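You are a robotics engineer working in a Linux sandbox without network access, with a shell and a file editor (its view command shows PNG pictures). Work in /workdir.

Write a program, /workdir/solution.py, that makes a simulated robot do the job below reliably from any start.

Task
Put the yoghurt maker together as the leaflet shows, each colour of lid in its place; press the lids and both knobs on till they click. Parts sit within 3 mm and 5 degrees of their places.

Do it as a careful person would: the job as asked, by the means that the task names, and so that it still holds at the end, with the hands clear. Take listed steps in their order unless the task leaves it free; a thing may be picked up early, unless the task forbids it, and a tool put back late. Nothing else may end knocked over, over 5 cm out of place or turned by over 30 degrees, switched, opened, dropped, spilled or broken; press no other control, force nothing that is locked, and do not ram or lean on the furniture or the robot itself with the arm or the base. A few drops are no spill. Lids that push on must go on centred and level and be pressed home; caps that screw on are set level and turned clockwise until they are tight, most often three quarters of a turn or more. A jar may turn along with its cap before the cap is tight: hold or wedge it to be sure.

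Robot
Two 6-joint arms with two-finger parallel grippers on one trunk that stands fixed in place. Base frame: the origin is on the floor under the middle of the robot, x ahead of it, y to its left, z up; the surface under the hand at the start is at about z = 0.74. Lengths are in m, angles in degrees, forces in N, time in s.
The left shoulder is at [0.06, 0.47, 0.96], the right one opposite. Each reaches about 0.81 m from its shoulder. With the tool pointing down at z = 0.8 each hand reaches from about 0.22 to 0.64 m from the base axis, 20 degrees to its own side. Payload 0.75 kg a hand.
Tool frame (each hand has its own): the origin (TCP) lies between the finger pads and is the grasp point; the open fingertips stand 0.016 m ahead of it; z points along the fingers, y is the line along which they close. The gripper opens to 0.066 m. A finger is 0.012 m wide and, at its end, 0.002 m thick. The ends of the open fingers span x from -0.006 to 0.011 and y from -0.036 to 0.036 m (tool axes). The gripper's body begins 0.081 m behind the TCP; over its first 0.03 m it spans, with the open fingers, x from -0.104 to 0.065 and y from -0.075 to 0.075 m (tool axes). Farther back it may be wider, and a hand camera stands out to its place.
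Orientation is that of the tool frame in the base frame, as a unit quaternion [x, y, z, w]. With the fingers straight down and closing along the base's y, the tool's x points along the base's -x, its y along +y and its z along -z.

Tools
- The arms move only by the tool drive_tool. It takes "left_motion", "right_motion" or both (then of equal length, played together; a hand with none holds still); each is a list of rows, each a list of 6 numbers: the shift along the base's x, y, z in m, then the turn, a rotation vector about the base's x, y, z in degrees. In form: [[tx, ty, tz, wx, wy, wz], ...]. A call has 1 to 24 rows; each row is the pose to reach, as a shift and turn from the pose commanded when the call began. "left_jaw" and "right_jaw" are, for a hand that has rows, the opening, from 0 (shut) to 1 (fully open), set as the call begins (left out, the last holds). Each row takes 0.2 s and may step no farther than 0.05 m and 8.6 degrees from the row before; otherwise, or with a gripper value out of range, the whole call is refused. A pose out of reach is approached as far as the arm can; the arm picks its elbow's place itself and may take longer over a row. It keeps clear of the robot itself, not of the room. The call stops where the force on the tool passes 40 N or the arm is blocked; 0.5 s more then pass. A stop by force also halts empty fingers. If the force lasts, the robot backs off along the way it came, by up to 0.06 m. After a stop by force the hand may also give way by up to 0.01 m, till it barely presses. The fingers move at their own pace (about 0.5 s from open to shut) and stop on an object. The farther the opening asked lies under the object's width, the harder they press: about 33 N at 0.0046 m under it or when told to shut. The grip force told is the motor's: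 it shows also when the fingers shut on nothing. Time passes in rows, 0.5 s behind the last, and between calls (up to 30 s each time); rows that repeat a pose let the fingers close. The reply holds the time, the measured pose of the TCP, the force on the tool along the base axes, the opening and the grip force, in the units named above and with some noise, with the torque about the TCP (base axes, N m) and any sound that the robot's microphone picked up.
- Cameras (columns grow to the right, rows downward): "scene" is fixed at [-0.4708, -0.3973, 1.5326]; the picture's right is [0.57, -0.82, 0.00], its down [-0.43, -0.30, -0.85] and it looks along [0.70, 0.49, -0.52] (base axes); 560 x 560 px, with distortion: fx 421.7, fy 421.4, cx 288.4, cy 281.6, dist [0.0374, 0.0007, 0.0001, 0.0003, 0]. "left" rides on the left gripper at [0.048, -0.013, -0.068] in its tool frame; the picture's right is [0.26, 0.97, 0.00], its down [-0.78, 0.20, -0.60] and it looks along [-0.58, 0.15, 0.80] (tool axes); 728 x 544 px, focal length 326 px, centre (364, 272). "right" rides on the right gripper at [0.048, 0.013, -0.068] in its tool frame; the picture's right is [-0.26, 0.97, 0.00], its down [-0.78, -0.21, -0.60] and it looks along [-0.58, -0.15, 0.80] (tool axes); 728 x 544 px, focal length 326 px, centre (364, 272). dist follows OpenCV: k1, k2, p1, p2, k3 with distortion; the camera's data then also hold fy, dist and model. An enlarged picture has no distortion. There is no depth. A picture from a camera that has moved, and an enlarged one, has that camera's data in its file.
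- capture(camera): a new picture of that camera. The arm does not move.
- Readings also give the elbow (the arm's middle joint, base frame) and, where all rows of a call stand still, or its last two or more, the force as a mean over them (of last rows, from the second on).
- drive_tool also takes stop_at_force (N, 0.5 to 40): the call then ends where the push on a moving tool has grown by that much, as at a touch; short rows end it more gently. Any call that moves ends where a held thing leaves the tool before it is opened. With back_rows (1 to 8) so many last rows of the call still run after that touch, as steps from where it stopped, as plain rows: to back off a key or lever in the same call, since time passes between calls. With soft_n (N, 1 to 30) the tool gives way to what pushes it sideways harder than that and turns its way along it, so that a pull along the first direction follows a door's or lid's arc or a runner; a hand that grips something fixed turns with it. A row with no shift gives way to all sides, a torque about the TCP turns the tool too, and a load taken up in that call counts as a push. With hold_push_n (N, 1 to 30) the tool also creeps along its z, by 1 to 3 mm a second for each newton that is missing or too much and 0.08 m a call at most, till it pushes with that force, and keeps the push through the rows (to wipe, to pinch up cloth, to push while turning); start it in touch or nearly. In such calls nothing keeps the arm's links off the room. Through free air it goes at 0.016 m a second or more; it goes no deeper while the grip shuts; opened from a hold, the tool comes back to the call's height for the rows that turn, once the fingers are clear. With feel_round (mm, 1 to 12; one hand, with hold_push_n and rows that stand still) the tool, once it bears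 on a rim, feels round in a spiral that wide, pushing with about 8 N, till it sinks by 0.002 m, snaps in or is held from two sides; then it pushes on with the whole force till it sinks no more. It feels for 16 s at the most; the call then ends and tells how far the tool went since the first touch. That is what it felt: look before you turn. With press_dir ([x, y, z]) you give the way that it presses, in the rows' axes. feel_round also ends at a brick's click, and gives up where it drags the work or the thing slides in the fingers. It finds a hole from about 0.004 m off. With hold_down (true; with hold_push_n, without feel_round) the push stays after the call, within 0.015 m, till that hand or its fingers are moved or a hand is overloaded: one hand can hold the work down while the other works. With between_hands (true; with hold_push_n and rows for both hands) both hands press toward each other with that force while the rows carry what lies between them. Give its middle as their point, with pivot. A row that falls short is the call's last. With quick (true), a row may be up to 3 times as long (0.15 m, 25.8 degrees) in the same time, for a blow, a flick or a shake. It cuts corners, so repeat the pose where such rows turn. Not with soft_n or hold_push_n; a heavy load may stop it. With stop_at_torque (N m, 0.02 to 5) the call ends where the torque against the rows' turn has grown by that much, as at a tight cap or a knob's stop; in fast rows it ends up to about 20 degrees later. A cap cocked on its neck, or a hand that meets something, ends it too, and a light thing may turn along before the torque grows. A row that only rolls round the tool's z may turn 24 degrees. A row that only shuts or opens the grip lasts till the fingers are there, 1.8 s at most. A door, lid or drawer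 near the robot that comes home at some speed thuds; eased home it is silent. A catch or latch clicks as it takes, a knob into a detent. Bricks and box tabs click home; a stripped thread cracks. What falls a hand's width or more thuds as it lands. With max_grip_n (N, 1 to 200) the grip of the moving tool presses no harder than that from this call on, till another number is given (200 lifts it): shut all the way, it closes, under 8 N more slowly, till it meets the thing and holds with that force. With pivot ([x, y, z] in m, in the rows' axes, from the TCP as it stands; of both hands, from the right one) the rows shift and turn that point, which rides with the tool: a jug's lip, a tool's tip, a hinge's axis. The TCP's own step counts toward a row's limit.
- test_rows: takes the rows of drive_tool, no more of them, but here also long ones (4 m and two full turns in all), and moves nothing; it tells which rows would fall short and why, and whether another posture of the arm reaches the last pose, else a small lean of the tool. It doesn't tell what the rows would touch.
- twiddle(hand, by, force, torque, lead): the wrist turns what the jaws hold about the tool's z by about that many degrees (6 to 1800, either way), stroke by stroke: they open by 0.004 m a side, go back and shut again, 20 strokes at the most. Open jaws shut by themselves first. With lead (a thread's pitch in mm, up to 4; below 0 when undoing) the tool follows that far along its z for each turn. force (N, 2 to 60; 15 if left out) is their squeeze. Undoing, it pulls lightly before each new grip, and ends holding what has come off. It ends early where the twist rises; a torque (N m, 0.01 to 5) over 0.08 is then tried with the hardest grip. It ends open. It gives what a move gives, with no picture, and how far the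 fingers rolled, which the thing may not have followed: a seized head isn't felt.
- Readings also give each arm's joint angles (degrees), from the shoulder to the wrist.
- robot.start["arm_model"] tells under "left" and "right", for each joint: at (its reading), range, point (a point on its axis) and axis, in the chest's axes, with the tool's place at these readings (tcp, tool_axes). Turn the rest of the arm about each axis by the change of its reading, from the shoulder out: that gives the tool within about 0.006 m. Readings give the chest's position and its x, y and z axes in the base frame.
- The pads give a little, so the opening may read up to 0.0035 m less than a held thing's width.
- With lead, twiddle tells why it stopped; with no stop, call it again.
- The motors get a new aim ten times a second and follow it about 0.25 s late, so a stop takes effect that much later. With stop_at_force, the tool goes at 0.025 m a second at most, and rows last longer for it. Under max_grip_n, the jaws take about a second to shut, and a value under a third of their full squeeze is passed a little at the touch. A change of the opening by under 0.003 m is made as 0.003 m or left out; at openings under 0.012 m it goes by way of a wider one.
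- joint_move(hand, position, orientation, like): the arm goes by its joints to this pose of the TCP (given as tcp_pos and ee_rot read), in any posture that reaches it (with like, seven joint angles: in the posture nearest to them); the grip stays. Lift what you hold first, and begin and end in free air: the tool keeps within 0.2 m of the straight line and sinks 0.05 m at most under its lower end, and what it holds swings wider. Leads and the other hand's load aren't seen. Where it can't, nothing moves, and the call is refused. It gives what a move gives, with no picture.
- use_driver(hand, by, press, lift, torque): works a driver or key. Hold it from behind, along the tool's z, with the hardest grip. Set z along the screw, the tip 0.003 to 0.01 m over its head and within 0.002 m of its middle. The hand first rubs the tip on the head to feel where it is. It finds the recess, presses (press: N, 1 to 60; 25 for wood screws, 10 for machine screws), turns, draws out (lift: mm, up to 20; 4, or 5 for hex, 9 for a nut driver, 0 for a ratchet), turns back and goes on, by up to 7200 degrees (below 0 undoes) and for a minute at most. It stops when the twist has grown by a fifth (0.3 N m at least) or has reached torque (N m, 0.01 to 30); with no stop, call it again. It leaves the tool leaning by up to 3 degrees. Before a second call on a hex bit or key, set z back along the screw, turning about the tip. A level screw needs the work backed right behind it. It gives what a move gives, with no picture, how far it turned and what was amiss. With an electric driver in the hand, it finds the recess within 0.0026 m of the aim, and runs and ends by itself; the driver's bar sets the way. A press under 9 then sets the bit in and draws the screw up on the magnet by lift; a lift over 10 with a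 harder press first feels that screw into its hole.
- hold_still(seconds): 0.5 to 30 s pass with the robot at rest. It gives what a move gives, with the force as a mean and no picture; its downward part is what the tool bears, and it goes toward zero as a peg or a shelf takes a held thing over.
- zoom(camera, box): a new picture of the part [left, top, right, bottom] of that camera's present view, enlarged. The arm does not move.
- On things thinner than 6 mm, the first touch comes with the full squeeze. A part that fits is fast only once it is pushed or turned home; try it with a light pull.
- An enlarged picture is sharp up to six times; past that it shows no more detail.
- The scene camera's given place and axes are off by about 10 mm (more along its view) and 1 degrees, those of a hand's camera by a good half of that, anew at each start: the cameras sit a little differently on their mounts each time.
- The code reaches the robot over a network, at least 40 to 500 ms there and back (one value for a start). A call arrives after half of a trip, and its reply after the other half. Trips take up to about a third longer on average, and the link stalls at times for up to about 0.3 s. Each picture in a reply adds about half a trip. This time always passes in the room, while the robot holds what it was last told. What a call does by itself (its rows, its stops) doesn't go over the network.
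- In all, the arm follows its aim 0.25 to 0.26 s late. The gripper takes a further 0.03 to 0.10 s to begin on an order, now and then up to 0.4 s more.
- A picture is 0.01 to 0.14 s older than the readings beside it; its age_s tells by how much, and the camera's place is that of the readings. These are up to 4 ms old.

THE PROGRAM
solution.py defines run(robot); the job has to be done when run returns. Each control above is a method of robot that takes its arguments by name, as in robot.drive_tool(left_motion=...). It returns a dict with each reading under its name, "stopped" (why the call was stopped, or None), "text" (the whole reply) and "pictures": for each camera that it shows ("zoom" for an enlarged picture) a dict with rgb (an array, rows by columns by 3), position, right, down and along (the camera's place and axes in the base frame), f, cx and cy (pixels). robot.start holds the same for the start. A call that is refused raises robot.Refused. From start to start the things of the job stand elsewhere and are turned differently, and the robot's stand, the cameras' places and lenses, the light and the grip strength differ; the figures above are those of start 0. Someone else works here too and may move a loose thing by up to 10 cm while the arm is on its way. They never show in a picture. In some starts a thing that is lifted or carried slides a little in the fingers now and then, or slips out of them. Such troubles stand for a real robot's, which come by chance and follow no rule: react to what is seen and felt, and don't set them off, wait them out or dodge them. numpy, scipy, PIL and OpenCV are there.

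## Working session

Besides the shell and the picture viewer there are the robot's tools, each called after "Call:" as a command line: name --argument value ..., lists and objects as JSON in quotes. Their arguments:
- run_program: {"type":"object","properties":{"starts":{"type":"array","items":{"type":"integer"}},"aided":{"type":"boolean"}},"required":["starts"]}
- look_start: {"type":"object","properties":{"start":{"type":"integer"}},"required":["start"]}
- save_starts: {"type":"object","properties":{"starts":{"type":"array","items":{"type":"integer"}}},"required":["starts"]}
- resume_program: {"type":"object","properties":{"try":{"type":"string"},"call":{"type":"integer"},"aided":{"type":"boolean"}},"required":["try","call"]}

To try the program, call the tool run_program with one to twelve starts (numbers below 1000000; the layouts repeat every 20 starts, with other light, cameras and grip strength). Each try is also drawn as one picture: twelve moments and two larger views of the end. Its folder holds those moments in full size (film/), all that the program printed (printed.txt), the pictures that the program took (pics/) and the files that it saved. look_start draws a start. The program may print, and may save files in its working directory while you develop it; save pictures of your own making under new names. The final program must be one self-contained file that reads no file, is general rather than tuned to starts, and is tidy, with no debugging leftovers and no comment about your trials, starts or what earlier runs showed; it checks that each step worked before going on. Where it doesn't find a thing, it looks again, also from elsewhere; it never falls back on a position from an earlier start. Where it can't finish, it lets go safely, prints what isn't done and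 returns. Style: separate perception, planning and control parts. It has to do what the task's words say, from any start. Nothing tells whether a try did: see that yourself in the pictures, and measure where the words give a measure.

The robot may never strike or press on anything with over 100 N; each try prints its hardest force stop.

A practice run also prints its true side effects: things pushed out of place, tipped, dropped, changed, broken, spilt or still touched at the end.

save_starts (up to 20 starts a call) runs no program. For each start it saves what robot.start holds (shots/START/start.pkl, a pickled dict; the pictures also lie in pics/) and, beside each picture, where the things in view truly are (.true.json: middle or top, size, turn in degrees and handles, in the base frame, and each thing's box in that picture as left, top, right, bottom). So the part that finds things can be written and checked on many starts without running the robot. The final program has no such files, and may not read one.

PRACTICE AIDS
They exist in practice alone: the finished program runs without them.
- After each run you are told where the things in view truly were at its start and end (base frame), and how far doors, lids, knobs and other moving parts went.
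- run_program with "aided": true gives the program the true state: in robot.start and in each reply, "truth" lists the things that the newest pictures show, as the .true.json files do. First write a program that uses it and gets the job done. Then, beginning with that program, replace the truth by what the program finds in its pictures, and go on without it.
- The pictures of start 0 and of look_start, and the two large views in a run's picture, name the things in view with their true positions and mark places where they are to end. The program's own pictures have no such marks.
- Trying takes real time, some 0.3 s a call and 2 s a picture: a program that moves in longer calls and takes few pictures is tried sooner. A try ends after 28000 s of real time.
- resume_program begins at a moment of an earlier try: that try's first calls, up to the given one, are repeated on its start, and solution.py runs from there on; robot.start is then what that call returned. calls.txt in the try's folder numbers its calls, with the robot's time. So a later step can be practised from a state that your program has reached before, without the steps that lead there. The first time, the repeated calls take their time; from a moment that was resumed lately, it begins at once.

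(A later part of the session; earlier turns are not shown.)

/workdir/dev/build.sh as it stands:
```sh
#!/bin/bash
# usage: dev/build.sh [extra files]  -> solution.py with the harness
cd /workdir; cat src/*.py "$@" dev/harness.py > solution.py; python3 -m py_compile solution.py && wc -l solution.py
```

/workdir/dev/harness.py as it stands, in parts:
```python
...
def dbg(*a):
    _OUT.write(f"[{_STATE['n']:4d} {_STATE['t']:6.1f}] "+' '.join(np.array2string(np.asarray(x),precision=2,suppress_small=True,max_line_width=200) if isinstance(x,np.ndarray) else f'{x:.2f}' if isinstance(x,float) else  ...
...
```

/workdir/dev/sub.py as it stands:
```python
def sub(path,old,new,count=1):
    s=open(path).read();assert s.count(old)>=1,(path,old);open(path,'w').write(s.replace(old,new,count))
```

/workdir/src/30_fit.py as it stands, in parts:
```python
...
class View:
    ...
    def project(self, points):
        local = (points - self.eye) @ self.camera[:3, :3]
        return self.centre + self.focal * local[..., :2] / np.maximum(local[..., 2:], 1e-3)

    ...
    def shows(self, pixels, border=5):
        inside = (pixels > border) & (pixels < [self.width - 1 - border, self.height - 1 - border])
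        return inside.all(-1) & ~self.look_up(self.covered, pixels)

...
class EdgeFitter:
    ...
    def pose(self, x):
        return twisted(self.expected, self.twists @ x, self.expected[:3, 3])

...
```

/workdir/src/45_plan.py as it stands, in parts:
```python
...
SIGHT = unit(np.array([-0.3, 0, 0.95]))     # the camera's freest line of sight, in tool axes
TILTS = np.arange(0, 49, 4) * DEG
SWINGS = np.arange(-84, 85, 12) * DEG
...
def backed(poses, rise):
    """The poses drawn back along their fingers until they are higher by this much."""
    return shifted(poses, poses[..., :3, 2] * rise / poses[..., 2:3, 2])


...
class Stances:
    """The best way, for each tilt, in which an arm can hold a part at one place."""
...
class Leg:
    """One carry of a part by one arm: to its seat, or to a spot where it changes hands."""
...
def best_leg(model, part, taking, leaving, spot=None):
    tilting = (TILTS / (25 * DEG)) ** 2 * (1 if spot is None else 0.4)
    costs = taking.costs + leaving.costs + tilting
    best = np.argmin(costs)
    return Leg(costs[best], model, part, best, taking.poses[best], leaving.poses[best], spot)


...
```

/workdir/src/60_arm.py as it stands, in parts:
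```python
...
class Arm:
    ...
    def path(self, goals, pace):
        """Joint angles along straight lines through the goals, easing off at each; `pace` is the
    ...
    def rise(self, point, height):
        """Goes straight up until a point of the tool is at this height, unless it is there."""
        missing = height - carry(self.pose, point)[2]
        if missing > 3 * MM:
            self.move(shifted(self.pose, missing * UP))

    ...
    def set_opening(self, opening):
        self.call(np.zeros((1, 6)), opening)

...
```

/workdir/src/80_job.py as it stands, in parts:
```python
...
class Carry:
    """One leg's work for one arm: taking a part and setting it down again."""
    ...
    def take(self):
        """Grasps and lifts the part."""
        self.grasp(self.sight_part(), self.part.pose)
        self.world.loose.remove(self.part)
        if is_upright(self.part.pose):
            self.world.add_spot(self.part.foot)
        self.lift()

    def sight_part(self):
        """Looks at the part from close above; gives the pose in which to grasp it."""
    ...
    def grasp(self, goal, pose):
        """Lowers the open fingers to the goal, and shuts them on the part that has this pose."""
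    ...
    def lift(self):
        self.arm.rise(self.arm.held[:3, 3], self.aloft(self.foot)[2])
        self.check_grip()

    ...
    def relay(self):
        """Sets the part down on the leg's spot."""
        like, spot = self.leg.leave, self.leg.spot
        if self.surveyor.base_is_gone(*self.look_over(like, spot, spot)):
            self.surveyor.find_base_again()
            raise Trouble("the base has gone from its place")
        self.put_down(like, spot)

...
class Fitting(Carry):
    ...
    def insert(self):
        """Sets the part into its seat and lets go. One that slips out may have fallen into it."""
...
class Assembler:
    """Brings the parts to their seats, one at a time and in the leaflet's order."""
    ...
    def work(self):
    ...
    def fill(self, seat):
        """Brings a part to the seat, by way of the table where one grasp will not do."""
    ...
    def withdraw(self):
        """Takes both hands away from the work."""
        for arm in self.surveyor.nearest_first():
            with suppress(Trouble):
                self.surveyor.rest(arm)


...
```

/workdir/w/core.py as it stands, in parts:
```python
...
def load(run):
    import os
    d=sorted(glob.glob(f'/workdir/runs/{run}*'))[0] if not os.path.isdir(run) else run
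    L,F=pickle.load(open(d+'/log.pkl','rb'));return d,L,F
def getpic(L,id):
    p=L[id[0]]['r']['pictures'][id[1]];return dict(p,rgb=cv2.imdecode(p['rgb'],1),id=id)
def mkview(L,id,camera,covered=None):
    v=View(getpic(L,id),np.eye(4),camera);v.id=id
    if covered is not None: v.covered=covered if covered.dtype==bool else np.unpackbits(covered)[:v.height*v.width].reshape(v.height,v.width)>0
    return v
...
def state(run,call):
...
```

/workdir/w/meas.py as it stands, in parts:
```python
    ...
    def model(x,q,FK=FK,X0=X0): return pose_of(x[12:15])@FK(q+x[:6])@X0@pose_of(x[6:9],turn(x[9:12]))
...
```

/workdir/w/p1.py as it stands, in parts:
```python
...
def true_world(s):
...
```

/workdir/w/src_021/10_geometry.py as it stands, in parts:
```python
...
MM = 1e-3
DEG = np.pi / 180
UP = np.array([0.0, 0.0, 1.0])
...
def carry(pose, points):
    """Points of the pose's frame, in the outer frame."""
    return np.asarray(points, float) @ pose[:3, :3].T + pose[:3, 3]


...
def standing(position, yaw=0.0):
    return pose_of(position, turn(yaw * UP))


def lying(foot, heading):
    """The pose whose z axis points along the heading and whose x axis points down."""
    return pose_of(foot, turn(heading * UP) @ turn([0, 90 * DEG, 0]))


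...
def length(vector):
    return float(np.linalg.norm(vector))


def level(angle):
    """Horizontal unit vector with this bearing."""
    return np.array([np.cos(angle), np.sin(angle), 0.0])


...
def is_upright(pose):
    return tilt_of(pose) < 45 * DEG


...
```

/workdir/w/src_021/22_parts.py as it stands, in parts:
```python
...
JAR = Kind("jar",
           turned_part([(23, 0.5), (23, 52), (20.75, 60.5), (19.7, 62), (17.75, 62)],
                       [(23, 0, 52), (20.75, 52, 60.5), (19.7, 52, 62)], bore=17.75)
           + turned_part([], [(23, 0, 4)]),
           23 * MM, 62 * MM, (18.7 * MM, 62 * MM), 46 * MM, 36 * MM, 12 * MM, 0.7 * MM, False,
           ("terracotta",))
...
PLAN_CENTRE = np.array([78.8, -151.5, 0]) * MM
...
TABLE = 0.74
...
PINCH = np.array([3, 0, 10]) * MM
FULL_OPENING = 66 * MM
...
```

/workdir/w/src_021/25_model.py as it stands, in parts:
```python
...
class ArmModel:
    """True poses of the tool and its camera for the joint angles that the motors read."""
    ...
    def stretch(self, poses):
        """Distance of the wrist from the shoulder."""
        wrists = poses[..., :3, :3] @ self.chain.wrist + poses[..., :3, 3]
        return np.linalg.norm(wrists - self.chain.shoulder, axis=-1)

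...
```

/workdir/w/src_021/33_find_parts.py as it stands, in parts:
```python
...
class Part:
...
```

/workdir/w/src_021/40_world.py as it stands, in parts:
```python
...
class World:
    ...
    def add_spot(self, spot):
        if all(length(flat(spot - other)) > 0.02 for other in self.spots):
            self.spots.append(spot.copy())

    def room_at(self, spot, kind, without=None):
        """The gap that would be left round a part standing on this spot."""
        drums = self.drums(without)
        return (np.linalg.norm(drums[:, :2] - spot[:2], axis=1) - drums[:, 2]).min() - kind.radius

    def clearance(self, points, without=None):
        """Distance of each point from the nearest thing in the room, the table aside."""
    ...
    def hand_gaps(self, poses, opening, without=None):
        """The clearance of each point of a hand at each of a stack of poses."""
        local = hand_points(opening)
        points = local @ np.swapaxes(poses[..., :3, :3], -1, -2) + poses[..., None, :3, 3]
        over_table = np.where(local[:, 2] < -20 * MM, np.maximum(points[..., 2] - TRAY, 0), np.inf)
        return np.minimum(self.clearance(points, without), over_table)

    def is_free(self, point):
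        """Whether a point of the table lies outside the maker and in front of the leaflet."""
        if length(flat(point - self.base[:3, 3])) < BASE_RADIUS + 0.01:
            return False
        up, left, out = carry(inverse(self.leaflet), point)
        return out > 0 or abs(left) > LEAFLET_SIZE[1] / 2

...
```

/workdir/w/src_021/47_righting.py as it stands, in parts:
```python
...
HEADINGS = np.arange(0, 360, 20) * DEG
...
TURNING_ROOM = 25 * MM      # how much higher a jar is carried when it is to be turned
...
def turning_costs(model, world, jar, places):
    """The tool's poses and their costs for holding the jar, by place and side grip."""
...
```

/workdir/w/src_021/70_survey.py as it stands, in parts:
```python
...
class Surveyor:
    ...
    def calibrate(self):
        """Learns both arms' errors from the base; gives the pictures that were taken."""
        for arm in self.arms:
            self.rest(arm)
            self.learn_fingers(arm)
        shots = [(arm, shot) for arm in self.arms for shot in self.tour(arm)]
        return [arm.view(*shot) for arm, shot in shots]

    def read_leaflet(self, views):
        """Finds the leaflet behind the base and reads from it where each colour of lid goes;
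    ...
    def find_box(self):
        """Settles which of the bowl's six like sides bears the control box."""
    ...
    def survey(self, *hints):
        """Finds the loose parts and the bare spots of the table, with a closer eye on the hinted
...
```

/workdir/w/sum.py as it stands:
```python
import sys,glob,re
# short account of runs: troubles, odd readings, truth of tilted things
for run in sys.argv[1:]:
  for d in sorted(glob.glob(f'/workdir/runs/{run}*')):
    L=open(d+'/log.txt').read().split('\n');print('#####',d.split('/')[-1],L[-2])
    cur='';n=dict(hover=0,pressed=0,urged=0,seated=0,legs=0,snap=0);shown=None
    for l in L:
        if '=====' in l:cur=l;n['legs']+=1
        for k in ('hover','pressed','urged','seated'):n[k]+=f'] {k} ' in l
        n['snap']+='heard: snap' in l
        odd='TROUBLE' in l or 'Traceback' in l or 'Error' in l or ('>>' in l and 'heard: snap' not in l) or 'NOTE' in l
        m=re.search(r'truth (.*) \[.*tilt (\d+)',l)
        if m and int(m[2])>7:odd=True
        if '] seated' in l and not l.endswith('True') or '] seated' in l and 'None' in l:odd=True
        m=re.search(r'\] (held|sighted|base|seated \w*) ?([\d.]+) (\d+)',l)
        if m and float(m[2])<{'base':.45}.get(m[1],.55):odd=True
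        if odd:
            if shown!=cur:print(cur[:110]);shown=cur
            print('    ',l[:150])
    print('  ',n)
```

```bash
cd /workdir; python3 w/sum.py 022 | cut -c1-200
```

```text
##### 022_start24 [ 565  937.2] real 1244.06 cpu 88.37 MB 578
[ 524  875.9] ===== dome knob green right tilt 28.00 from [ 521.24 -147.26  744.53] spot None
     [ 552  918.1] NOTE centring [-1.43  1.59  0.36]
   {'hover': 17, 'pressed': 17, 'urged': 4, 'seated': 19, 'legs': 22, 'snap': 9}
##### 022_start25 [ 609 1085.4] real 1381.26 cpu 92.59 MB 587
[ 449  803.1] ===== lid of jar 3 red right tilt 0.00 from [ 377.05 -273.51  745.27] spot [ 0.35 -0.09  0.74]
     [ 451  808.9] sighted 0.05 12 [  2.37 -12.14   6.75] 752.02 white
     [ 453  811.8] TROUBLE the lid has gone from its place
[ 568 1018.5] ===== dome knob green right tilt 28.00 from [ 516.93 -203.85  745.16] spot None
     [ 595 1063.4] NOTE centring [-0.57 -2.58  0.22]
   {'hover': 19, 'pressed': 17, 'urged': 5, 'seated': 19, 'legs': 22, 'snap': 9}
##### 022_start26 [ 633  958.2] real 1308.91 cpu 108.32 MB 564
[ 301  451.1] ===== jar 3 terracotta left tilt 4.00 from [319.36 -49.22 740.  ] spot None
     [ 304  459.4] sighted 0.20 70 [12.33  2.45 15.39] 755.39 terracotta
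     [ 306  461.3] TROUBLE the jar has gone from its place
   {'hover': 18, 'pressed': 17, 'urged': 6, 'seated': 18, 'legs': 22, 'snap': 9}
##### 022_start27 [ 672 1056.6] real 1444.26 cpu 92.15 MB 561
[  61  107.7] ===== timer knob black left tilt 4.00 from [325.48 -50.23 744.87] spot None
     [  88  150.5] seated snap 0.92 36 [-0.24  0.13 -0.33] 0.46 None True
   {'hover': 17, 'pressed': 17, 'urged': 0, 'seated': 19, 'legs': 28, 'snap': 9}
##### 022_start28 [ 653 1226.4] real 1519.12 cpu 122.03 MB 576
[ 578 1098.6] ===== lid of jar 4 yellow left tilt 0.00 from [289.04 -20.75 740.  ] spot None
     [ 600 1138.0] seated snap 0.50 75 [-0.75  0.55 -0.84] 0.61 yellow True
   {'hover': 18, 'pressed': 17, 'urged': 4, 'seated': 18, 'legs': 24, 'snap': 9}
##### 022_start29 [ 777 1274.7] real 1641.25 cpu 108.75 MB 632
   {'hover': 20, 'pressed': 17, 'urged': 8, 'seated': 18, 'legs': 32, 'snap': 9}
##### 022_start30 [ 498  803.6] real 1105.91 cpu 83.69 MB 572
[  58  101.6] ===== timer knob black right tilt 8.00 from [ 383.69 -197.33  746.11] spot None
     [  83  142.5] seated snap 1.00 21 [-0.2   0.01 -0.18] 0.15 None True
   {'hover': 18, 'pressed': 17, 'urged': 4, 'seated': 19, 'legs': 19, 'snap': 9}
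##### 022_start31 [ 702 1380.9] real 1689.35 cpu 105.78 MB 591
[ 308  607.4] ===== jar 4 terracotta right tilt 0.00 from [ 538.3  -317.36  744.89] spot [ 0.31 -0.02  0.74]
     [ 311  617.1] sighted 0.19 58 [-1.27 -0.06  3.28] 748.17 None
     [ 313  620.2] TROUBLE the jar has gone from its place
[ 610 1202.8] ===== lid of jar 4 yellow left tilt 0.00 from [305.45 -17.07 740.  ] spot None
     [ 631 1243.0] seated snap 0.52 107 [-0.75  0.55 -0.41] 0.88 yellow True
   {'hover': 18, 'pressed': 17, 'urged': 4, 'seated': 18, 'legs': 29, 'snap': 9}
```

```bash
cd /workdir && rm -f w/a.png && cat > w/v1.py <<'E'
from core import *
import sys
run=sys.argv[1]
d,L,F=load(run)
A=state(run,sorted(int(f.split('_')[-1][:-4]) for f in glob.glob(d+'/state_*'))[0]);w=A.world
cams={}
for f in F:cams.setdefault(f['id'],f['camera'])
# best view of the leaflet, rectified
g=np.stack(np.meshgrid(np.linspace(.305,0,610),np.linspace(.21,-.21,840),indexing='ij'),-1);P=carry(w.leaflet,np.dstack([g,0*g[...,0]]))
best=None
for id,c in cams.items():
    if id is None or id[0]>58 or id[0]==0:continue
    v=mkview(L,id,c);px=v.project(P);s=v.shows(px).mean()/length(v.eye-carry(w.leaflet,PLAN_CENTRE))*v.shows(v.project(carry(w.leaflet,PLAN_CENTRE)))
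    if best is None or s>best[0]:best=(s,cv2.remap(v.rgb,px.astype(np.float32),None,cv2.INTER_CUBIC))
last=[i for i in range(len(L)) if L[i]['name']=='capture'][-1]
im=getpic(L,(last,list(L[last]['r']['pictures'])[0]))['rgb']
out=np.hstack([best[1],cv2.resize(im,(816,610))]);cv2.imwrite('w/a.png',out[...,::-1])
E
python3 w/v1.py 022_start27; ls runs/022_start27/film | head -20
```

```text
00_0s.png
01_41s.png
02_88s.png
03_123s.png
04_180s.png
05_247s.png
06_346s.png
07_483s.png
08_666s.png
09_783s.png
10_915s.png
11_1057s.png
```

View /workdir/w/a.png

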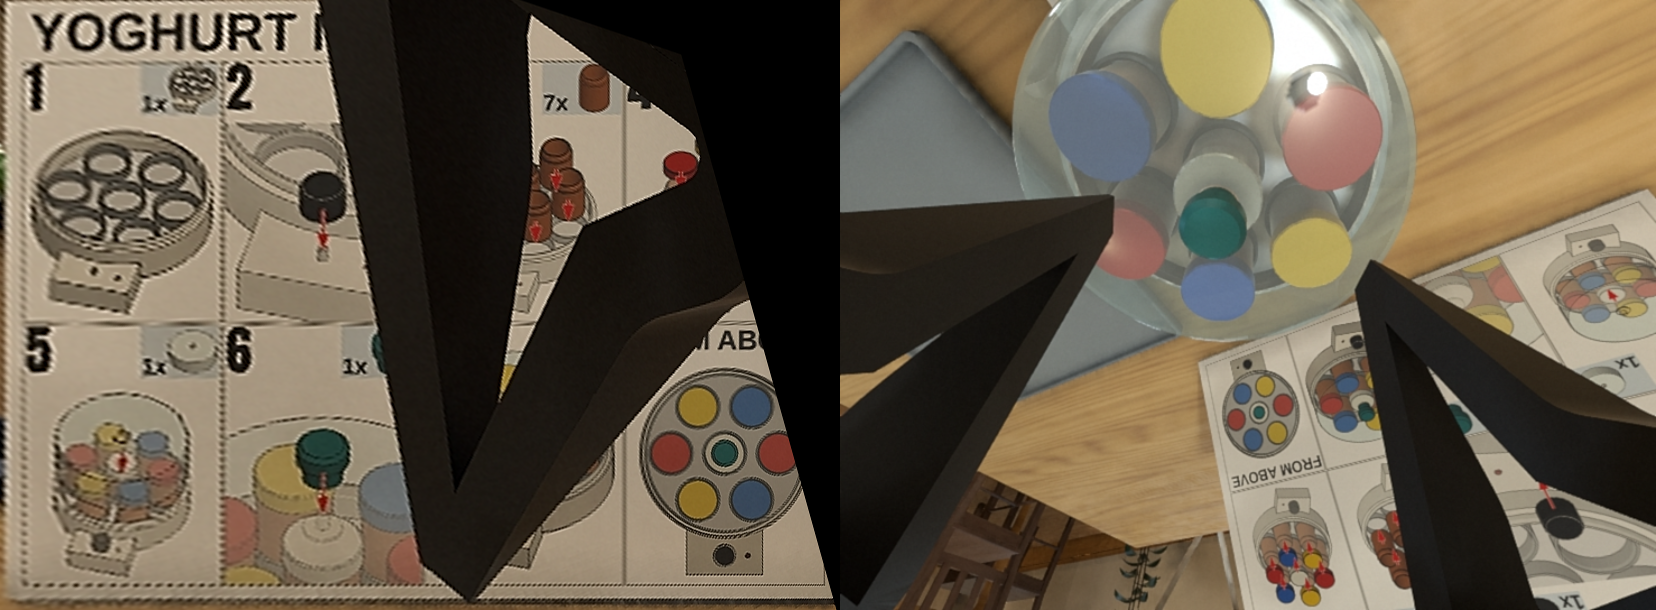

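```bash
cd /workdir && python3 - <<'E'
import sys;sys.path.insert(0,'dev')
from sub import sub
sub('src/45_plan.py','TILTS = np.arange(0, 49, 4) * DEG','TILTS = np.arange(0, 61, 4) * DEG')
E
cat > w/p3.py <<'E'
from p1 import *
st,w=true_world(9);M=[ArmModel(st,h) for h in('left','right')]
jars=[p for p in w.loose if p.kind is JAR];jar=jars[-1]
for p in jars[:-1]:w.loose.remove(p);w.add_spot(p.foot)
for y in (-.1,-.2,-.3,-.4):
    o=''
    for x in np.arange(.68,.83,.015):
        jar.pose=standing([x,y,TABLE]);s=Stances(M[1],w,JAR,jar.foot,jar)
        o+=f' {x:.3f}:'+(f'{TILTS[np.argmax(s.costs<np.inf)]/DEG:.0f}' if (s.costs<np.inf).any() else '--')
    print(y,o)
E
python3 w/p3.py; python3 w/p1.py 0 9 10 | cut -c1-220
cat > exp/lay.py <<'E'

def _forget(A,jar):
    A.world.loose.remove(jar);A.last_taken=[jar.foot+np.r_[_rng.normal(0,.03,2),0]]
    A.surveyor.survey(*A.last_taken)
def _lay(A):
    w=A.world;jars=[p for p in w.loose if p.kind is JAR and is_upright(p.pose)]
    for _ in range(300):
        jar=jars[_rng.integers(len(jars))];model=list(A.arms)[int(_rng.random()<.7)]
        spot=w.spots[_rng.integers(len(w.spots))] if _rng.random()<.5 else jar.foot
        if spot[1]>.12:continue
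        h=_rng.uniform(0,2*np.pi);place=lying(spot+JAR.radius*UP-JAR.height/2*level(h),h)
        if min(w.room_at(carry(place,z*UP),JAR,jar) for z in(.015,.047))<.004:continue
        lp,lc=turning_costs(model,w,jar,[place])
        if not (lc<np.inf).any():continue
        stood=[standing(jar.foot,g) for g in HEADINGS];tp,tc=turning_costs(model,w,jar,stood)
        tc[~(model.stretch(backed(tp,.08))<model.REACH[1])]=np.inf
        tc[w.hand_gaps(backed(tp,.03),FULL_OPENING,jar).min(-1)<.003]=np.inf
        c=tc+lc
        if c.min()>5:continue
        i,g=np.unravel_index(c.argmin(),c.shape)
        leg=Leg(0,model,jar,None,tp[i,g],lp[0,g],place[:3,3]);job=Carry(A.surveyor,A.arms[model],leg);job.headroom=TURNING_ROOM
        dbg('===== LAY',job.arm.side,jar.foot/MM,place[:3,3]/MM,h/DEG)
        goal=job.sight_part();job.grasp(goal,standing(jar.foot,HEADINGS[i]));w.loose.remove(jar);w.add_spot(jar.foot);job.lift();job.relay()
        return _forget(A,jar)
    dbg('NOTE no lay')
def _far(A):
    w=A.world;model=list(A.arms)[1]
    for _ in range(100):
        a=_rng.uniform(0,35)*DEG;spot=np.r_[(model.chain.shoulder+_rng.uniform(.725,.76)*level(a))[:2],TABLE]
        if w.clearance(spot+.06*UP)<.06 or not w.is_free(spot):continue
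        there=Stances(model,w,JAR,spot,Part(JAR,standing(spot),''))
        legs=[best_leg(model,p,Stances(model,w,JAR,p.foot,p),there,spot) for p in w.loose if p.kind is JAR and is_upright(p.pose)]
        leg=min(legs,key=lambda l:l.cost)
        if leg.cost<np.inf:
            dbg('===== FAR',spot/MM,TILTS[leg.tilt]/DEG);job=Carry(A.surveyor,A.arms[model],leg);job.take();job.relay()
            return _forget(A,leg.part)
    dbg('NOTE no far')
def run(robot):
    global _rng
    _rng=np.random.default_rng(int(abs(robot.start['left_tcp_pos'][0])*1e6))
    A=Assembler(robot);S=A.surveyor;w=A.world
    S.read_leaflet(S.calibrate());S.find_box();S.survey()
    w.steps=[w.jars];todo={1:_lay,3:_lay,4:_far,5:_lay};fill=A.fill
    def f(seat):
        act=todo.pop(sum(s.filled for s in w.jars),None)
        if act:
            try:act(A)
            except Trouble as t:
                dbg('NOTE setup failed',t)
                for arm in A.arms.values():
                    if arm.held is None:arm.set_opening(FULL_OPENING);arm.rise(PINCH,.86)
                raise
        fill(seat)
    A.fill=f
    try:A.work();print('jars done')
    except Failure as e:print('Stopped',e)
    A.withdraw()
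E
grep -n "_dump(self,f)" dev/harness.py
```

```text
-0.1  0.680:44 0.695:48 0.710:56 0.725:-- 0.740:-- 0.755:-- 0.770:-- 0.785:-- 0.800:-- 0.815:--
-0.2  0.680:32 0.695:36 0.710:40 0.725:44 0.740:48 0.755:52 0.770:60 0.785:-- 0.800:-- 0.815:--
-0.3  0.680:20 0.695:24 0.710:28 0.725:32 0.740:36 0.755:40 0.770:48 0.785:52 0.800:60 0.815:--
-0.4  0.680:16 0.695:20 0.710:24 0.725:28 0.740:32 0.755:36 0.770:40 0.785:48 0.800:52 0.815:60
0 L16/4 | R0>L20/10 R20/10 R0>L12/10 R0>L8/2 R16/3 R0>L0/10 R36>L8/2 | R0>L20/5 R20/7 R0>L8/6 R0>L4/7 R16/5 R0>L0/6 R0>L4/6 | L8/14 | R4>L4/11 | 23
9 L24/4 | R0>L28/10 R0>L24/9 R0>L20/9 R4>L12/2 R0>L8/9 R12>L4/10 R44>L8/2 | R0>L28/5 R0>L24/5 R0>L20/7 R0>L12/5 R0>L8/7 R0>L0/8 R0>L4/5 | L16/14 | R8>L12/11 | 35
10 R8/4 | R40/10 R28/10 R24/6 R0>L20/10 R20/3 R12/10 R12/2 | R40/6 R28/6 R24/6 R20>L20/7 R20/5 R8/5 R8/5 | L36/14 | R24/11 | 19
55:    f=io.BytesIO();_dump(self,f);open(f"state_{_STATE['n']}.pkl",'wb').write(f.getvalue())
```

```bash
cd /workdir && python3 - <<'E'
s=open('exp/lay.py').read()
s=s[:s.index('def run(robot):')]+'''_todo={1:_lay,3:_lay,4:_far,5:_lay};_plain=Assembler.fill
def _staged(A,seat):
    act=_todo.pop(sum(s.filled for s in A.world.jars),None)
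    if act:
        try:act(A)
        except Trouble as t:
            dbg('NOTE setup failed',t)
            for arm in A.arms.values():
                if arm.pose[2,3]<.85 or arm.held is not None:arm.held=None;arm.set_opening(FULL_OPENING);arm.rise(PINCH,.86)
            raise
    _plain(A,seat)
Assembler.fill=_staged
def run(robot):
    global _rng
    _rng=np.random.default_rng(int(abs(robot.start['left_tcp_pos'][0])*1e6))
    A=Assembler(robot);S=A.surveyor;w=A.world
    S.read_leaflet(S.calibrate());S.find_box();S.survey()
    w.steps=[w.jars]
    try:A.work();print('jars done')
    except Failure as e:print('Stopped',e)
    A.withdraw()
'''
open('exp/lay.py','w').write(s)
E
grep -n "^TILTS" src/45_plan.py; dev/build.sh exp/lay.py
```

```text
6:TILTS = np.arange(0, 61, 4) * DEG
2448 solution.py
```

Call:
run_program --starts '[1,4,7,10,12,15]' --aided true

```text
start 1: the program ran to its end; ended at 2023 s after 891 calls; force stops 0; side effects: none; picture: runs/023_start1/film.png
truly, at the start (base frame, m): yoghurt maker middle [0.398, 0.078, 0.768], turned -83.0 degrees; stoneware jar middle [0.49, -0.24, 0.777], turned 180.0 degrees; stoneware jar middle [0.49, -0.31, 0.777], turned 180.0 degrees; stoneware jar middle [0.42, -0.24, 0.777], turned 180.0 degrees; stoneware jar middle [0.42, -0.31, 0.777], turned 180.0 degrees; stoneware jar middle [0.49, -0.17, 0.777], turned 180.0 degrees; stoneware jar middle [0.42, -0.17, 0.777], turned 180.0 degrees; stoneware jar middle [0.502, -0.095, 0.777], turned 75.0 degrees; yoghurt maker dome middle [0.361, 0.359, 0.775], turned 24.0 degrees; jar lid middle [0.35, -0.24, 0.752], turned 180.0 degrees; jar lid middle [0.28, -0.17, 0.752], turned 180.0 degrees; jar lid middle [0.35, -0.31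, 0.752], turned 180.0 degrees; jar lid middle [0.28, -0.24, 0.752], turned 180.0 degrees; jar lid middle [0.35, -0.1, 0.752], turned 180.0 degrees; jar lid middle [0.35, -0.17, 0.752], turned 180.0 degrees; jar lid middle [0.28, -0.31, 0.752], turned 180.0 degrees
truly, at the end (base frame, m): yoghurt maker middle [0.398, 0.078, 0.768], turned -83.0 degrees; stoneware jar middle [0.411, 0.146, 0.801], turned -54.0 degrees; stoneware jar middle [0.367, 0.041, 0.801], turned -179.0 degrees; stoneware jar middle [0.419, 0.081, 0.801], turned 43.0 degrees; stoneware jar middle [0.359, 0.107, 0.801], turned -46.0 degrees; stoneware jar middle [0.427, 0.016, 0.801], turned -174.0 degrees; stoneware jar middle [0.479, 0.056, 0.801], turned -120.0 degrees; stoneware jar middle [0.471, 0.121, 0.801], turned -113.0 degrees; yoghurt maker dome middle [0.361, 0.359, 0.775], turned 24.0 degrees; jar lid middle [0.351, -0.239, 0.752], turned 180.0 degrees; jar lid middle [0.281, -0.169, 0.752], turned 180.0 degrees; jar lid middle [0.35, -0.309, 0.752], turned 180.0 degrees; jar lid middle [0.281, -0.239, 0.752], turned 180.0 degrees; jar lid middle [0.355, -0.123, 0.752], turned 179.0 degrees; jar lid middle [0.35, -0.171, 0.752], turned 180.0 degrees; jar lid middle [0.28, -0.309, 0.752], turned 180.0 degrees
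Looking again: something keeps the fingers from the jar.
jars done

start 4: the program ran to its end; ended at 2091 s after 1040 calls; force stops 0; side effects: none; picture: runs/023_start4/film.png
truly, at the start (base frame, m): yoghurt maker middle [0.487, 0.024, 0.768], turned -90.0 degrees; stoneware jar middle [0.59, -0.29, 0.777], turned 180.0 degrees; stoneware jar middle [0.59, -0.36, 0.777], turned 180.0 degrees; stoneware jar middle [0.52, -0.29, 0.777], turned 180.0 degrees; stoneware jar middle [0.52, -0.36, 0.777], turned 180.0 degrees; stoneware jar middle [0.59, -0.22, 0.777], turned 180.0 degrees; stoneware jar middle [0.52, -0.22, 0.777], turned 180.0 degrees; stoneware jar middle [0.701, -0.384, 0.771], turned 114.0 degrees; yoghurt maker dome middle [0.506, 0.274, 0.775], turned -86.0 degrees; jar lid middle [0.45, -0.29, 0.752], turned 180.0 degrees; jar lid middle [0.38, -0.22, 0.752], turned 180.0 degrees; jar lid middle [0.45, -0.36, 0.752], turned 180.0 degrees; jar lid middle [0.38, -0.29, 0.752], turned 180.0 degrees; jar lid middle [0.45, -0.15, 0.752], turned 180.0 degrees; jar lid middle [0.45, -0.22, 0.752], turned 180.0 degrees; jar lid middle [0.38, -0.36, 0.752], turned 180.0 degrees
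truly, at the end (base frame, m): yoghurt maker middle [0.487, 0.024, 0.768], turned -90.0 degrees; stoneware jar middle [0.453, -0.009, 0.801], turned 174.0 degrees; stoneware jar middle [0.453, 0.057, 0.801], turned 134.0 degrees; stoneware jar middle [0.509, -0.041, 0.801], turned -154.0 degrees; stoneware jar middle [0.509, 0.024, 0.801], turned -157.0 degrees; stoneware jar middle [0.509, 0.089, 0.801], turned 56.0 degrees; stoneware jar middle [0.566, 0.058, 0.801], turned -153.0 degrees; stoneware jar middle [0.565, -0.009, 0.801], turned 138.0 degrees; yoghurt maker dome middle [0.506, 0.274, 0.775], turned -86.0 degrees; jar lid middle [0.45, -0.29, 0.752], turned 180.0 degrees; jar lid middle [0.38, -0.22, 0.752], turned 180.0 degrees; jar lid middle [0.45, -0.36, 0.752], turned 180.0 degrees; jar lid middle [0.38, -0.29, 0.752], turned 180.0 degrees; jar lid middle [0.45, -0.15, 0.752], turned 180.0 degrees; jar lid middle [0.45, -0.22, 0.752], turned 180.0 degrees; jar lid middle [0.38, -0.36, 0.752], turned 180.0 degrees
Looking again: the jar has slipped from the fingers.
Looking again: the jar has gone from its place.
Looking again: the jar has gone from its place.
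Looking again: the jar has gone from its place.
Looking again: no way was found to fit the jar 4.
Looking again: the jar has gone from its place.
Looking again: the jar has gone from its place.
Looking again: no way was found to fit the jar 4.
jars done

start 7: the program ran to its end; ended at 1399 s after 673 calls; force stops 0; side effects: none; picture: runs/023_start7/film.png
truly, at the start (base frame, m): yoghurt maker middle [0.423, 0.123, 0.768], turned -91.0 degrees; stoneware jar middle [0.54, -0.19, 0.777], turned -180.0 degrees; stoneware jar middle [0.54, -0.26, 0.777], turned -180.0 degrees; stoneware jar middle [0.47, -0.19, 0.777], turned -180.0 degrees; stoneware jar middle [0.47, -0.26, 0.777], turned -180.0 degrees; stoneware jar middle [0.54, -0.12, 0.777], turned -180.0 degrees; stoneware jar middle [0.47, -0.12, 0.777], turned -180.0 degrees; stoneware jar middle [0.633, -0.277, 0.771], turned 15.0 degrees; yoghurt maker dome middle [0.481, 0.39, 0.775], turned -88.0 degrees; jar lid middle [0.4, -0.19, 0.752], turned -180.0 degrees; jar lid middle [0.33, -0.12, 0.752], turned 180.0 degrees; jar lid middle [0.4, -0.26, 0.752], turned -180.0 degrees; jar lid middle [0.33, -0.19, 0.752], turned 180.0 degrees; jar lid middle [0.4, -0.05, 0.752], turned -180.0 degrees; jar lid middle [0.4, -0.12, 0.752], turned -180.0 degrees; jar lid middle [0.33, -0.26, 0.752], turned -180.0 degrees
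truly, at the end (base frame, m): yoghurt maker middle [0.423, 0.123, 0.768], turned -92.0 degrees; stoneware jar middle [0.388, 0.09, 0.801], turned -175.0 degrees; stoneware jar middle [0.389, 0.156, 0.801], turned 102.0 degrees; stoneware jar middle [0.502, 0.153, 0.801], turned 124.0 degrees; stoneware jar middle [0.444, 0.123, 0.801], turned 129.0 degrees; stoneware jar middle [0.446, 0.187, 0.801], turned 167.0 degrees; stoneware jar middle [0.443, 0.057, 0.801], turned -24.0 degrees; stoneware jar middle [0.501, 0.088, 0.801], turned 8.0 degrees; yoghurt maker dome middle [0.481, 0.39, 0.775], turned -88.0 degrees; jar lid middle [0.4, -0.19, 0.752], turned 180.0 degrees; jar lid middle [0.33, -0.12, 0.752], turned 180.0 degrees; jar lid middle [0.4, -0.26, 0.752], turned 180.0 degrees; jar lid middle [0.33, -0.19, 0.752], turned 180.0 degrees; jar lid middle [0.398, -0.052, 0.752], turned 180.0 degrees; jar lid middle [0.4, -0.12, 0.752], turned 180.0 degrees; jar lid middle [0.33, -0.26, 0.752], turned 180.0 degrees
Looking again: the jar has slipped from the fingers.
jars done

start 10: the program ran to its end; ended at 1047 s after 545 calls; force stops 0; side effects: none; picture: runs/023_start10/film.png
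truly, at the start (base frame, m): yoghurt maker middle [0.51, -0.021, 0.768], turned -95.0 degrees; stoneware jar middle [0.59, -0.34, 0.777], turned 180.0 degrees; stoneware jar middle [0.59, -0.41, 0.777], turned 180.0 degrees; stoneware jar middle [0.52, -0.34, 0.777], turned 180.0 degrees; stoneware jar middle [0.52, -0.41, 0.777], turned 180.0 degrees; stoneware jar middle [0.59, -0.27, 0.777], turned 180.0 degrees; stoneware jar middle [0.52, -0.27, 0.777], turned 180.0 degrees; stoneware jar middle [0.733, -0.331, 0.771], turned 168.0 degrees; yoghurt maker dome middle [0.481, 0.329, 0.775], turned 90.0 degrees; jar lid middle [0.45, -0.34, 0.752], turned 180.0 degrees; jar lid middle [0.38, -0.27, 0.752], turned 180.0 degrees; jar lid middle [0.45, -0.41, 0.752], turned 180.0 degrees; jar lid middle [0.38, -0.34, 0.752], turned 180.0 degrees; jar lid middle [0.45, -0.2, 0.752], turned 180.0 degrees; jar lid middle [0.45, -0.27, 0.752], turned 180.0 degrees; jar lid middle [0.38, -0.41, 0.752], turned 180.0 degrees
truly, at the end (base frame, m): yoghurt maker middle [0.51, -0.021, 0.768], turned -95.0 degrees; stoneware jar middle [0.479, 0.015, 0.801], turned 178.0 degrees; stoneware jar middle [0.585, -0.06, 0.801], turned -161.0 degrees; stoneware jar middle [0.537, 0.042, 0.801], turned 165.0 degrees; stoneware jar middle [0.472, -0.051, 0.801], turned -11.0 degrees; stoneware jar middle [0.526, -0.087, 0.801], turned -114.0 degrees; stoneware jar middle [0.531, -0.023, 0.801], turned -178.0 degrees; stoneware jar middle [0.591, 0.005, 0.801], turned -160.0 degrees; yoghurt maker dome middle [0.481, 0.329, 0.775], turned 90.0 degrees; jar lid middle [0.451, -0.34, 0.752], turned -180.0 degrees; jar lid middle [0.381, -0.27, 0.752], turned -180.0 degrees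; jar lid middle [0.451, -0.41, 0.752], turned -180.0 degrees; jar lid middle [0.381, -0.34, 0.752], turned -180.0 degrees; jar lid middle [0.451, -0.2, 0.752], turned -180.0 degrees; jar lid middle [0.451, -0.27, 0.752], turned -180.0 degrees; jar lid middle [0.381, -0.41, 0.752], turned -180.0 degrees
jars done

start 12: the program ran to its end; ended at 1405 s after 686 calls; force stops 0; side effects: none; picture: runs/023_start12/film.png
truly, at the start (base frame, m): yoghurt maker middle [0.458, 0.084, 0.768], turned -87.0 degrees; stoneware jar middle [0.54, -0.24, 0.777], turned 180.0 degrees; stoneware jar middle [0.54, -0.31, 0.777], turned 180.0 degrees; stoneware jar middle [0.47, -0.24, 0.777], turned 180.0 degrees; stoneware jar middle [0.47, -0.31, 0.777], turned 180.0 degrees; stoneware jar middle [0.54, -0.17, 0.777], turned 180.0 degrees; stoneware jar middle [0.47, -0.17, 0.777], turned 180.0 degrees; stoneware jar middle [0.641, -0.216, 0.771], turned 123.0 degrees; yoghurt maker dome middle [0.48, 0.319, 0.775], turned -89.0 degrees; jar lid middle [0.4, -0.24, 0.752], turned 180.0 degrees; jar lid middle [0.33, -0.17, 0.752], turned 180.0 degrees; jar lid middle [0.4, -0.31, 0.752], turned 180.0 degrees; jar lid middle [0.33, -0.24, 0.752], turned 180.0 degrees; jar lid middle [0.4, -0.1, 0.752], turned 180.0 degrees; jar lid middle [0.4, -0.17, 0.752], turned 180.0 degrees; jar lid middle [0.33, -0.31, 0.752], turned 180.0 degrees
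truly, at the end (base frame, m): yoghurt maker middle [0.458, 0.084, 0.768], turned -87.0 degrees; stoneware jar middle [0.479, 0.086, 0.801], turned 139.0 degrees; stoneware jar middle [0.422, 0.115, 0.801], turned -8.0 degrees; stoneware jar middle [0.483, 0.02, 0.801], turned -159.0 degrees; stoneware jar middle [0.476, 0.151, 0.801], turned 32.0 degrees; stoneware jar middle [0.535, 0.121, 0.801], turned -143.0 degrees; stoneware jar middle [0.537, 0.056, 0.801], turned -139.0 degrees; stoneware jar middle [0.425, 0.05, 0.801], turned 134.0 degrees; yoghurt maker dome middle [0.48, 0.319, 0.775], turned -89.0 degrees; jar lid middle [0.399, -0.24, 0.752], turned -180.0 degrees; jar lid middle [0.329, -0.171, 0.752], turned -180.0 degrees; jar lid middle [0.4, -0.31, 0.752], turned -180.0 degrees; jar lid middle [0.329, -0.241, 0.752], turned -180.0 degrees; jar lid middle [0.399, -0.1, 0.752], turned -180.0 degrees; jar lid middle [0.399, -0.17, 0.752], turned -180.0 degrees; jar lid middle [0.33, -0.311, 0.752], turned -180.0 degrees
Looking again: the jar has slipped from the fingers.
Looking again: the jar has gone from its place.
Looking again: the jar has slipped from the fingers.
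jars done

start 15: the program ran to its end; ended at 2195 s after 895 calls; force stops 0; side effects: none; picture: runs/023_start15/film.png
truly, at the start (base frame, m): yoghurt maker middle [0.405, 0.019, 0.768], turned -89.0 degrees; stoneware jar middle [0.49, -0.29, 0.777], turned -180.0 degrees; stoneware jar middle [0.49, -0.36, 0.777], turned -180.0 degrees; stoneware jar middle [0.42, -0.29, 0.777], turned -180.0 degrees; stoneware jar middle [0.42, -0.36, 0.777], turned -180.0 degrees; stoneware jar middle [0.49, -0.22, 0.777], turned -180.0 degrees; stoneware jar middle [0.42, -0.22, 0.777], turned -180.0 degrees; stoneware jar middle [0.635, -0.364, 0.771], turned -179.0 degrees; yoghurt maker dome middle [0.362, 0.251, 0.775], turned 86.0 degrees; jar lid middle [0.35, -0.29, 0.752], turned -180.0 degrees; jar lid middle [0.28, -0.22, 0.752], turned 180.0 degrees; jar lid middle [0.35, -0.36, 0.752], turned -180.0 degrees; jar lid middle [0.28, -0.29, 0.752], turned 180.0 degrees; jar lid middle [0.35, -0.15, 0.752], turned -180.0 degrees; jar lid middle [0.35, -0.22, 0.752], turned -180.0 degrees; jar lid middle [0.28, -0.36, 0.752], turned -180.0 degrees
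truly, at the end (base frame, m): yoghurt maker middle [0.405, 0.019, 0.768], turned -89.0 degrees; stoneware jar middle [0.371, -0.014, 0.801], turned -176.0 degrees; stoneware jar middle [0.425, 0.085, 0.801], turned 137.0 degrees; stoneware jar middle [0.37, 0.05, 0.801], turned -27.0 degrees; stoneware jar middle [0.427, 0.02, 0.801], turned -172.0 degrees; stoneware jar middle [0.428, -0.047, 0.801], turned -174.0 degrees; stoneware jar middle [0.483, 0.053, 0.801], turned -92.0 degrees; stoneware jar middle [0.484, -0.013, 0.801], turned -145.0 degrees; yoghurt maker dome middle [0.362, 0.251, 0.775], turned 86.0 degrees; jar lid middle [0.35, -0.29, 0.752], turned -180.0 degrees; jar lid middle [0.28, -0.22, 0.752], turned -180.0 degrees; jar lid middle [0.35, -0.36, 0.752], turned -180.0 degrees; jar lid middle [0.28, -0.29, 0.752], turned -180.0 degrees; jar lid middle [0.35, -0.15, 0.752], turned -180.0 degrees; jar lid middle [0.35, -0.22, 0.752], turned -180.0 degrees; jar lid middle [0.28, -0.36, 0.752], turned -180.0 degrees
Looking again: the jar has slipped from the fingers.
jars done
```

```bash
cd /workdir; for d in runs/023_*; do echo "## $d"; grep -E "LAY|FAR|TURN|TROUBLE|NOTE|>>|tilt [4-6][0-9].00" $d/log.txt | grep -v "heard: snap" | sed 's/terracotta //; s/  */ /g' | cut -c1-125; done
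```

```text
## runs/023_start1
[ 143 298.1] ===== LAY right [499.86 -90.54 744.83] [ 528.81 -101.63 767.83] 159.03
[ 238 503.4] ===== jar 6 right tilt TURN from [528.58 -93.82 775.05] spot [ 0.25 -0.02 0.74]
[ 317 675.5] ===== LAY right [ 419.05 -236.99 745.88] [ 426.97 -266.96 768.88] 104.81
[ 417 910.4] ===== jar 1 right tilt TURN from [ 422.09 -268.04 768.85] spot [ 0.5 -0.09 0.75]
[ 437 974.9] TROUBLE something keeps the fingers from the jar
[ 517 1150.3] ===== jar 1 right tilt TURN from [ 422.35 -268.56 769.77] spot [ 0.5 -0.09 0.75]
[ 564 1283.7] ===== FAR [ 784.5 -354.19 740. ] 48.00
[ 680 1530.0] ===== LAY right [ 490.22 -236.29 744.66] [ 466.67 -216.13 767.66] 319.43
[ 778 1753.2] ===== jar 3 right tilt TURN from [ 464.67 -217.76 769.79] spot [ 0.42 -0.31 0.75]
[ 846 1924.1] ===== jar 4 right tilt 48.00 from [ 784.65 -353.49 740.88] spot [0.28 0.17 0.74]
## runs/023_start10
[ 58 106.8] ===== jar 2 right tilt 44.00 from [ 735.42 -325.49 741.75] spot None
[ 80 150.5] ===== LAY right [ 524.87 -266.71 746.03] [ 548.28 -287.03 769.03] 139.03
[ 128 239.7] ===== jar 7 right tilt TURN from [ 551.4 -282.77 771.73] spot [ 0.37 -0.11 0.74]
[ 214 404.3] ===== LAY right [ 525.24 -336.69 745.87] [ 534.44 -366.3 768.87] 107.26
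[ 264 498.6] ===== jar 3 right tilt TURN from [ 533.9 -367.42 772.42] spot [ 0.37 -0.11 0.74]
[ 324 628.4] ===== FAR [ 803.13 -410.02 740. ] 52.00
[ 393 754.2] ===== LAY right [ 594.47 -266.33 746.01] [ 623.6 -276.91 769.01] 160.03
[ 439 839.7] ===== jar 6 right tilt TURN from [ 623.69 -274.55 770.83] spot [ 0.53 -0.41 0.75]
[ 494 947.1] ===== jar 5 right tilt 52.00 from [ 803.52 -410.1 741.35] spot [ 0.37 -0.09 0.74]
## runs/023_start12
[ 110 203.0] ===== LAY right [ 463.02 -310.95 745.12] [ 467.63 -280.29 768.12] 261.45
[ 157 303.1] ===== jar 6 right tilt TURN from [ 466.71 -279.68 770.01] spot [ 0.61 -0.05 0.74]
[ 248 484.7] ===== LAY right [ 532.68 -240.53 744.54] [ 561.24 -252.57 767.54] 157.14
[ 295 591.1] ===== jar 1 right tilt TURN from [ 560.13 -255.68 768.92] spot [ 0.46 -0.17 0.75]
[ 308 626.7] >> drive_tool ['stopped in row 6 (right hand): the held thing left the tool; the commanded pose is now the measu
[ 309 628.1] TROUBLE the jar has slipped from the fingers
[ 337 678.6] ===== jar 1 right tilt TURN from [ 537.91 -241.24 767.4 ] spot [ 0.46 -0.31 0.74]
[ 361 747.2] TROUBLE the jar has gone from its place
[ 425 867.9] ===== FAR [ 808.33 -443.05 740. ] 56.00
[ 478 977.7] >> drive_tool ['stopped in row 6 (right hand): the held thing left the tool; the commanded pose is now the measu
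[ 479 979.0] TROUBLE the jar has slipped from the fingers
[ 524 1062.8] ===== LAY right [604.44 -47.99 739.86] [633.1 -36.16 762.86] 202.43
[ 569 1152.1] ===== jar 3 right tilt TURN from [631.91 -32.69 762.13] spot [ 0.46 -0.31 0.74]
[ 634 1291.2] ===== jar 4 right tilt 56.00 from [ 807.68 -439.87 740.43] spot [ 0.34 -0.02 0.74]
[ 640 1305.2] >> drive_tool ["right hand out of reach, approached as far as the arm can: row 1 (row 1: the arm can't take tha
[ 642 1307.8] >> drive_tool ["right hand out of reach, approached as far as the arm can: row 2 (row 2: the arm can't take tha
[ 643 1309.0] >> drive_tool ["right hand out of reach, approached as far as the arm can: row 2 (row 2: the arm can't take tha
## runs/023_start15
[ 132 297.7] ===== LAY right [ 414.9 -218.29 745.9 ] [ 630.06 -275.68 763. ] 251.06
[ 229 532.0] ===== jar 2 right tilt TURN from [ 629.97 -274.49 764.44] spot [ 0.42 -0.22 0.75]
[ 335 773.3] ===== LAY right [ 485.42 -358.02 745.96] [ 491.1 -327.54 768.96] 259.44
[ 432 1020.6] ===== jar 6 right tilt TURN from [ 497.33 -329.02 769.73] spot [ 0.42 -0.36 0.75]
[ 476 1144.7] ===== FAR [ 746.77 -217.24 740. ] 48.00
[ 598 1428.1] ===== LAY right [ 418.69 -358.14 745.66] [ 410.4 -388.01 768.66] 74.47
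[ 694 1668.2] ===== jar 3 right tilt TURN from [ 417.8 -389.33 770.01] spot [ 0.56 -0.11 0.74]
[ 709 1736.8] >> drive_tool ['stopped in row 6 (right hand): the held thing left the tool; the commanded pose is now the meas
[ 710 1738.4] TROUBLE the jar has slipped from the fingers
[ 788 1929.5] ===== jar 3 right tilt TURN from [ 432.67 -376.72 769.6 ] spot [ 0.56 -0.11 0.74]
[ 855 2104.3] ===== jar 4 right tilt 48.00 from [ 746.53 -217.57 741.95] spot [ 0.55 -0.08 0.74]
## runs/023_start4
[ 87 154.1] ===== LAY right [ 521.35 -218.58 744.81] [ 549.85 -230.78 767.81] 156.82
[ 131 245.5] ===== jar 2 right tilt TURN from [ 549.71 -232.85 769.04] spot [ 0.35 -0.06 0.74]
[ 203 392.7] ===== LAY right [ 591.14 -357.58 744.05] [ 586.72 -326.9 767.05] 278.20
[ 253 489.2] ===== jar 6 right tilt TURN from [ 583.61 -327.77 769. ] spot [ 0.69 -0.32 0.74]
[ 275 562.1] >> drive_tool ["right hand out of reach, approached as far as the arm can: row 1 (row 1: the arm can't take that
[ 287 578.3] >> drive_tool ['stopped in row 5 (right hand): the held thing left the tool; the commanded pose is now the measu
[ 288 579.5] TROUBLE the jar has slipped from the fingers
[ 338 659.1] ===== FAR [ 786.57 -415.91 740. ] 48.00
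[ 406 764.3] ===== LAY right [ 590.59 -217.61 745.01] [ 606.51 -191.01 768.01] 239.10
[ 470 887.3] ===== jar 3 right tilt TURN from [ 606.1 -190.15 769.88] spot [ 0.52 -0.36 0.74]
[ 494 955.8] ===== jar 3 right tilt TURN from [363.17 46.99 771.3 ] spot [ 0.71 -0.31 0.76]
[ 500 974.7] TROUBLE the jar has gone from its place
[ 552 1058.1] ===== jar 3 left tilt TURN from [251.43 46.96 756.2 ] spot [ 0.38 -0.08 0.76]
[ 558 1097.5] TROUBLE the jar has gone from its place
[ 610 1186.3] ===== jar 3 right tilt TURN from [364.19 63.29 770.19] spot [ 0.71 -0.31 0.76]
[ 616 1225.6] TROUBLE the jar has gone from its place
[ 738 1465.1] TROUBLE no way was found to fit the jar 4
[ 816 1611.4] ===== jar 4 right tilt TURN from [362.71 53.81 773.73] spot [ 0.71 -0.31 0.76]
[ 821 1654.0] TROUBLE the jar has gone from its place
[ 874 1741.1] ===== jar 4 right tilt TURN from [251.31 50.64 755.2 ] spot [ 0.52 -0.33 0.77]
[ 878 1771.0] TROUBLE the jar has gone from its place
[ 958 1926.2] TROUBLE no way was found to fit the jar 4
[ 985 1993.3] ===== jar 4 right tilt 48.00 from [ 784.15 -417.33 740.39] spot [0.4 0.13 0.74]
## runs/023_start7
[ 58 115.1] ===== jar 7 right tilt 40.00 from [ 628.83 -274.88 739.58] spot None
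[ 103 193.6] ===== LAY right [ 466.81 -119.01 745.14] [ 497.8 -119.93 768.14] 178.31
[ 150 297.0] ===== jar 6 right tilt TURN from [ 500.49 -114.76 768.98] spot [ 0.63 -0.27 0.74]
[ 218 438.3] ===== jar 2 left tilt 44.00 from [ 465.46 -118.05 746.5 ] spot [0.34 0.22 0.74]
[ 266 530.0] ===== LAY right [ 467.09 -259. 745.31] [ 494.8 -272.89 768.31] 153.37
[ 312 633.8] ===== jar 1 right tilt TURN from [ 495.59 -274.66 768.99] spot [ 0.47 -0.19 0.75]
[ 346 723.3] >> drive_tool ['stopped in row 6 (right hand): the held thing left the tool; the commanded pose is now the measu
[ 347 724.9] TROUBLE the jar has slipped from the fingers
[ 392 808.8] ===== jar 1 left tilt 44.00 from [ 465.69 -117.41 746.5 ] spot [0.34 0.22 0.74]
[ 428 885.2] ===== FAR [ 803.61 -316.77 740. ] 60.00
[ 493 1027.3] ===== LAY right [ 536.54 -118.6 744.9 ] [546.96 -89.4 767.9 ] 250.36
[ 536 1114.3] ===== jar 3 right tilt TURN from [550.8 -89.27 768.66] spot [ 0.47 -0.26 0.75]
[ 575 1213.1] ===== jar 3 left tilt 44.00 from [ 466.53 -118.23 746.5 ] spot [0.34 0.22 0.74]
[ 620 1300.9] ===== jar 4 right tilt 56.00 from [ 799.32 -316.47 741.45] spot [ 0.47 -0.12 0.75]
[ 625 1315.5] >> drive_tool ['right hand out of reach, approached as far as the arm can: row 6 (row 6: joint 2 at its end (1 
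[ 626 1316.5] >> drive_tool ['right hand out of reach, approached as far as the arm can: row 1 (row 1: joint 2 at its end (1 
[ 627 1317.4] >> drive_tool ['right hand out of reach, approached as far as the arm can: row 1 (row 1: joint 2 at its end (1 
[ 629 1319.4] >> drive_tool ['right hand out of reach, approached as far as the arm can: row 1 (row 1: joint 2 at its end (1 
[ 630 1320.3] >> drive_tool ['right hand out of reach, approached as far as the arm can: row 1 (row 1: joint 2 at its end (1 
[ 632 1322.2] >> drive_tool ['right hand out of reach, approached as far as the arm can: row 1 (row 1: joint 2 at its end (1 
[ 633 1323.4] >> drive_tool ['right hand out of reach, approached as far as the arm can: row 1 (row 1: joint 2 at its end (1 
[ 639 1329.4] >> drive_tool ['right hand out of reach, approached as far as the arm can: row 1 (row 1: joint 2 at its end (1 
[ 649 1354.4] ===== jar 4 right tilt 40.00 from [ 467.41 -116.47 746.5 ] spot None
```

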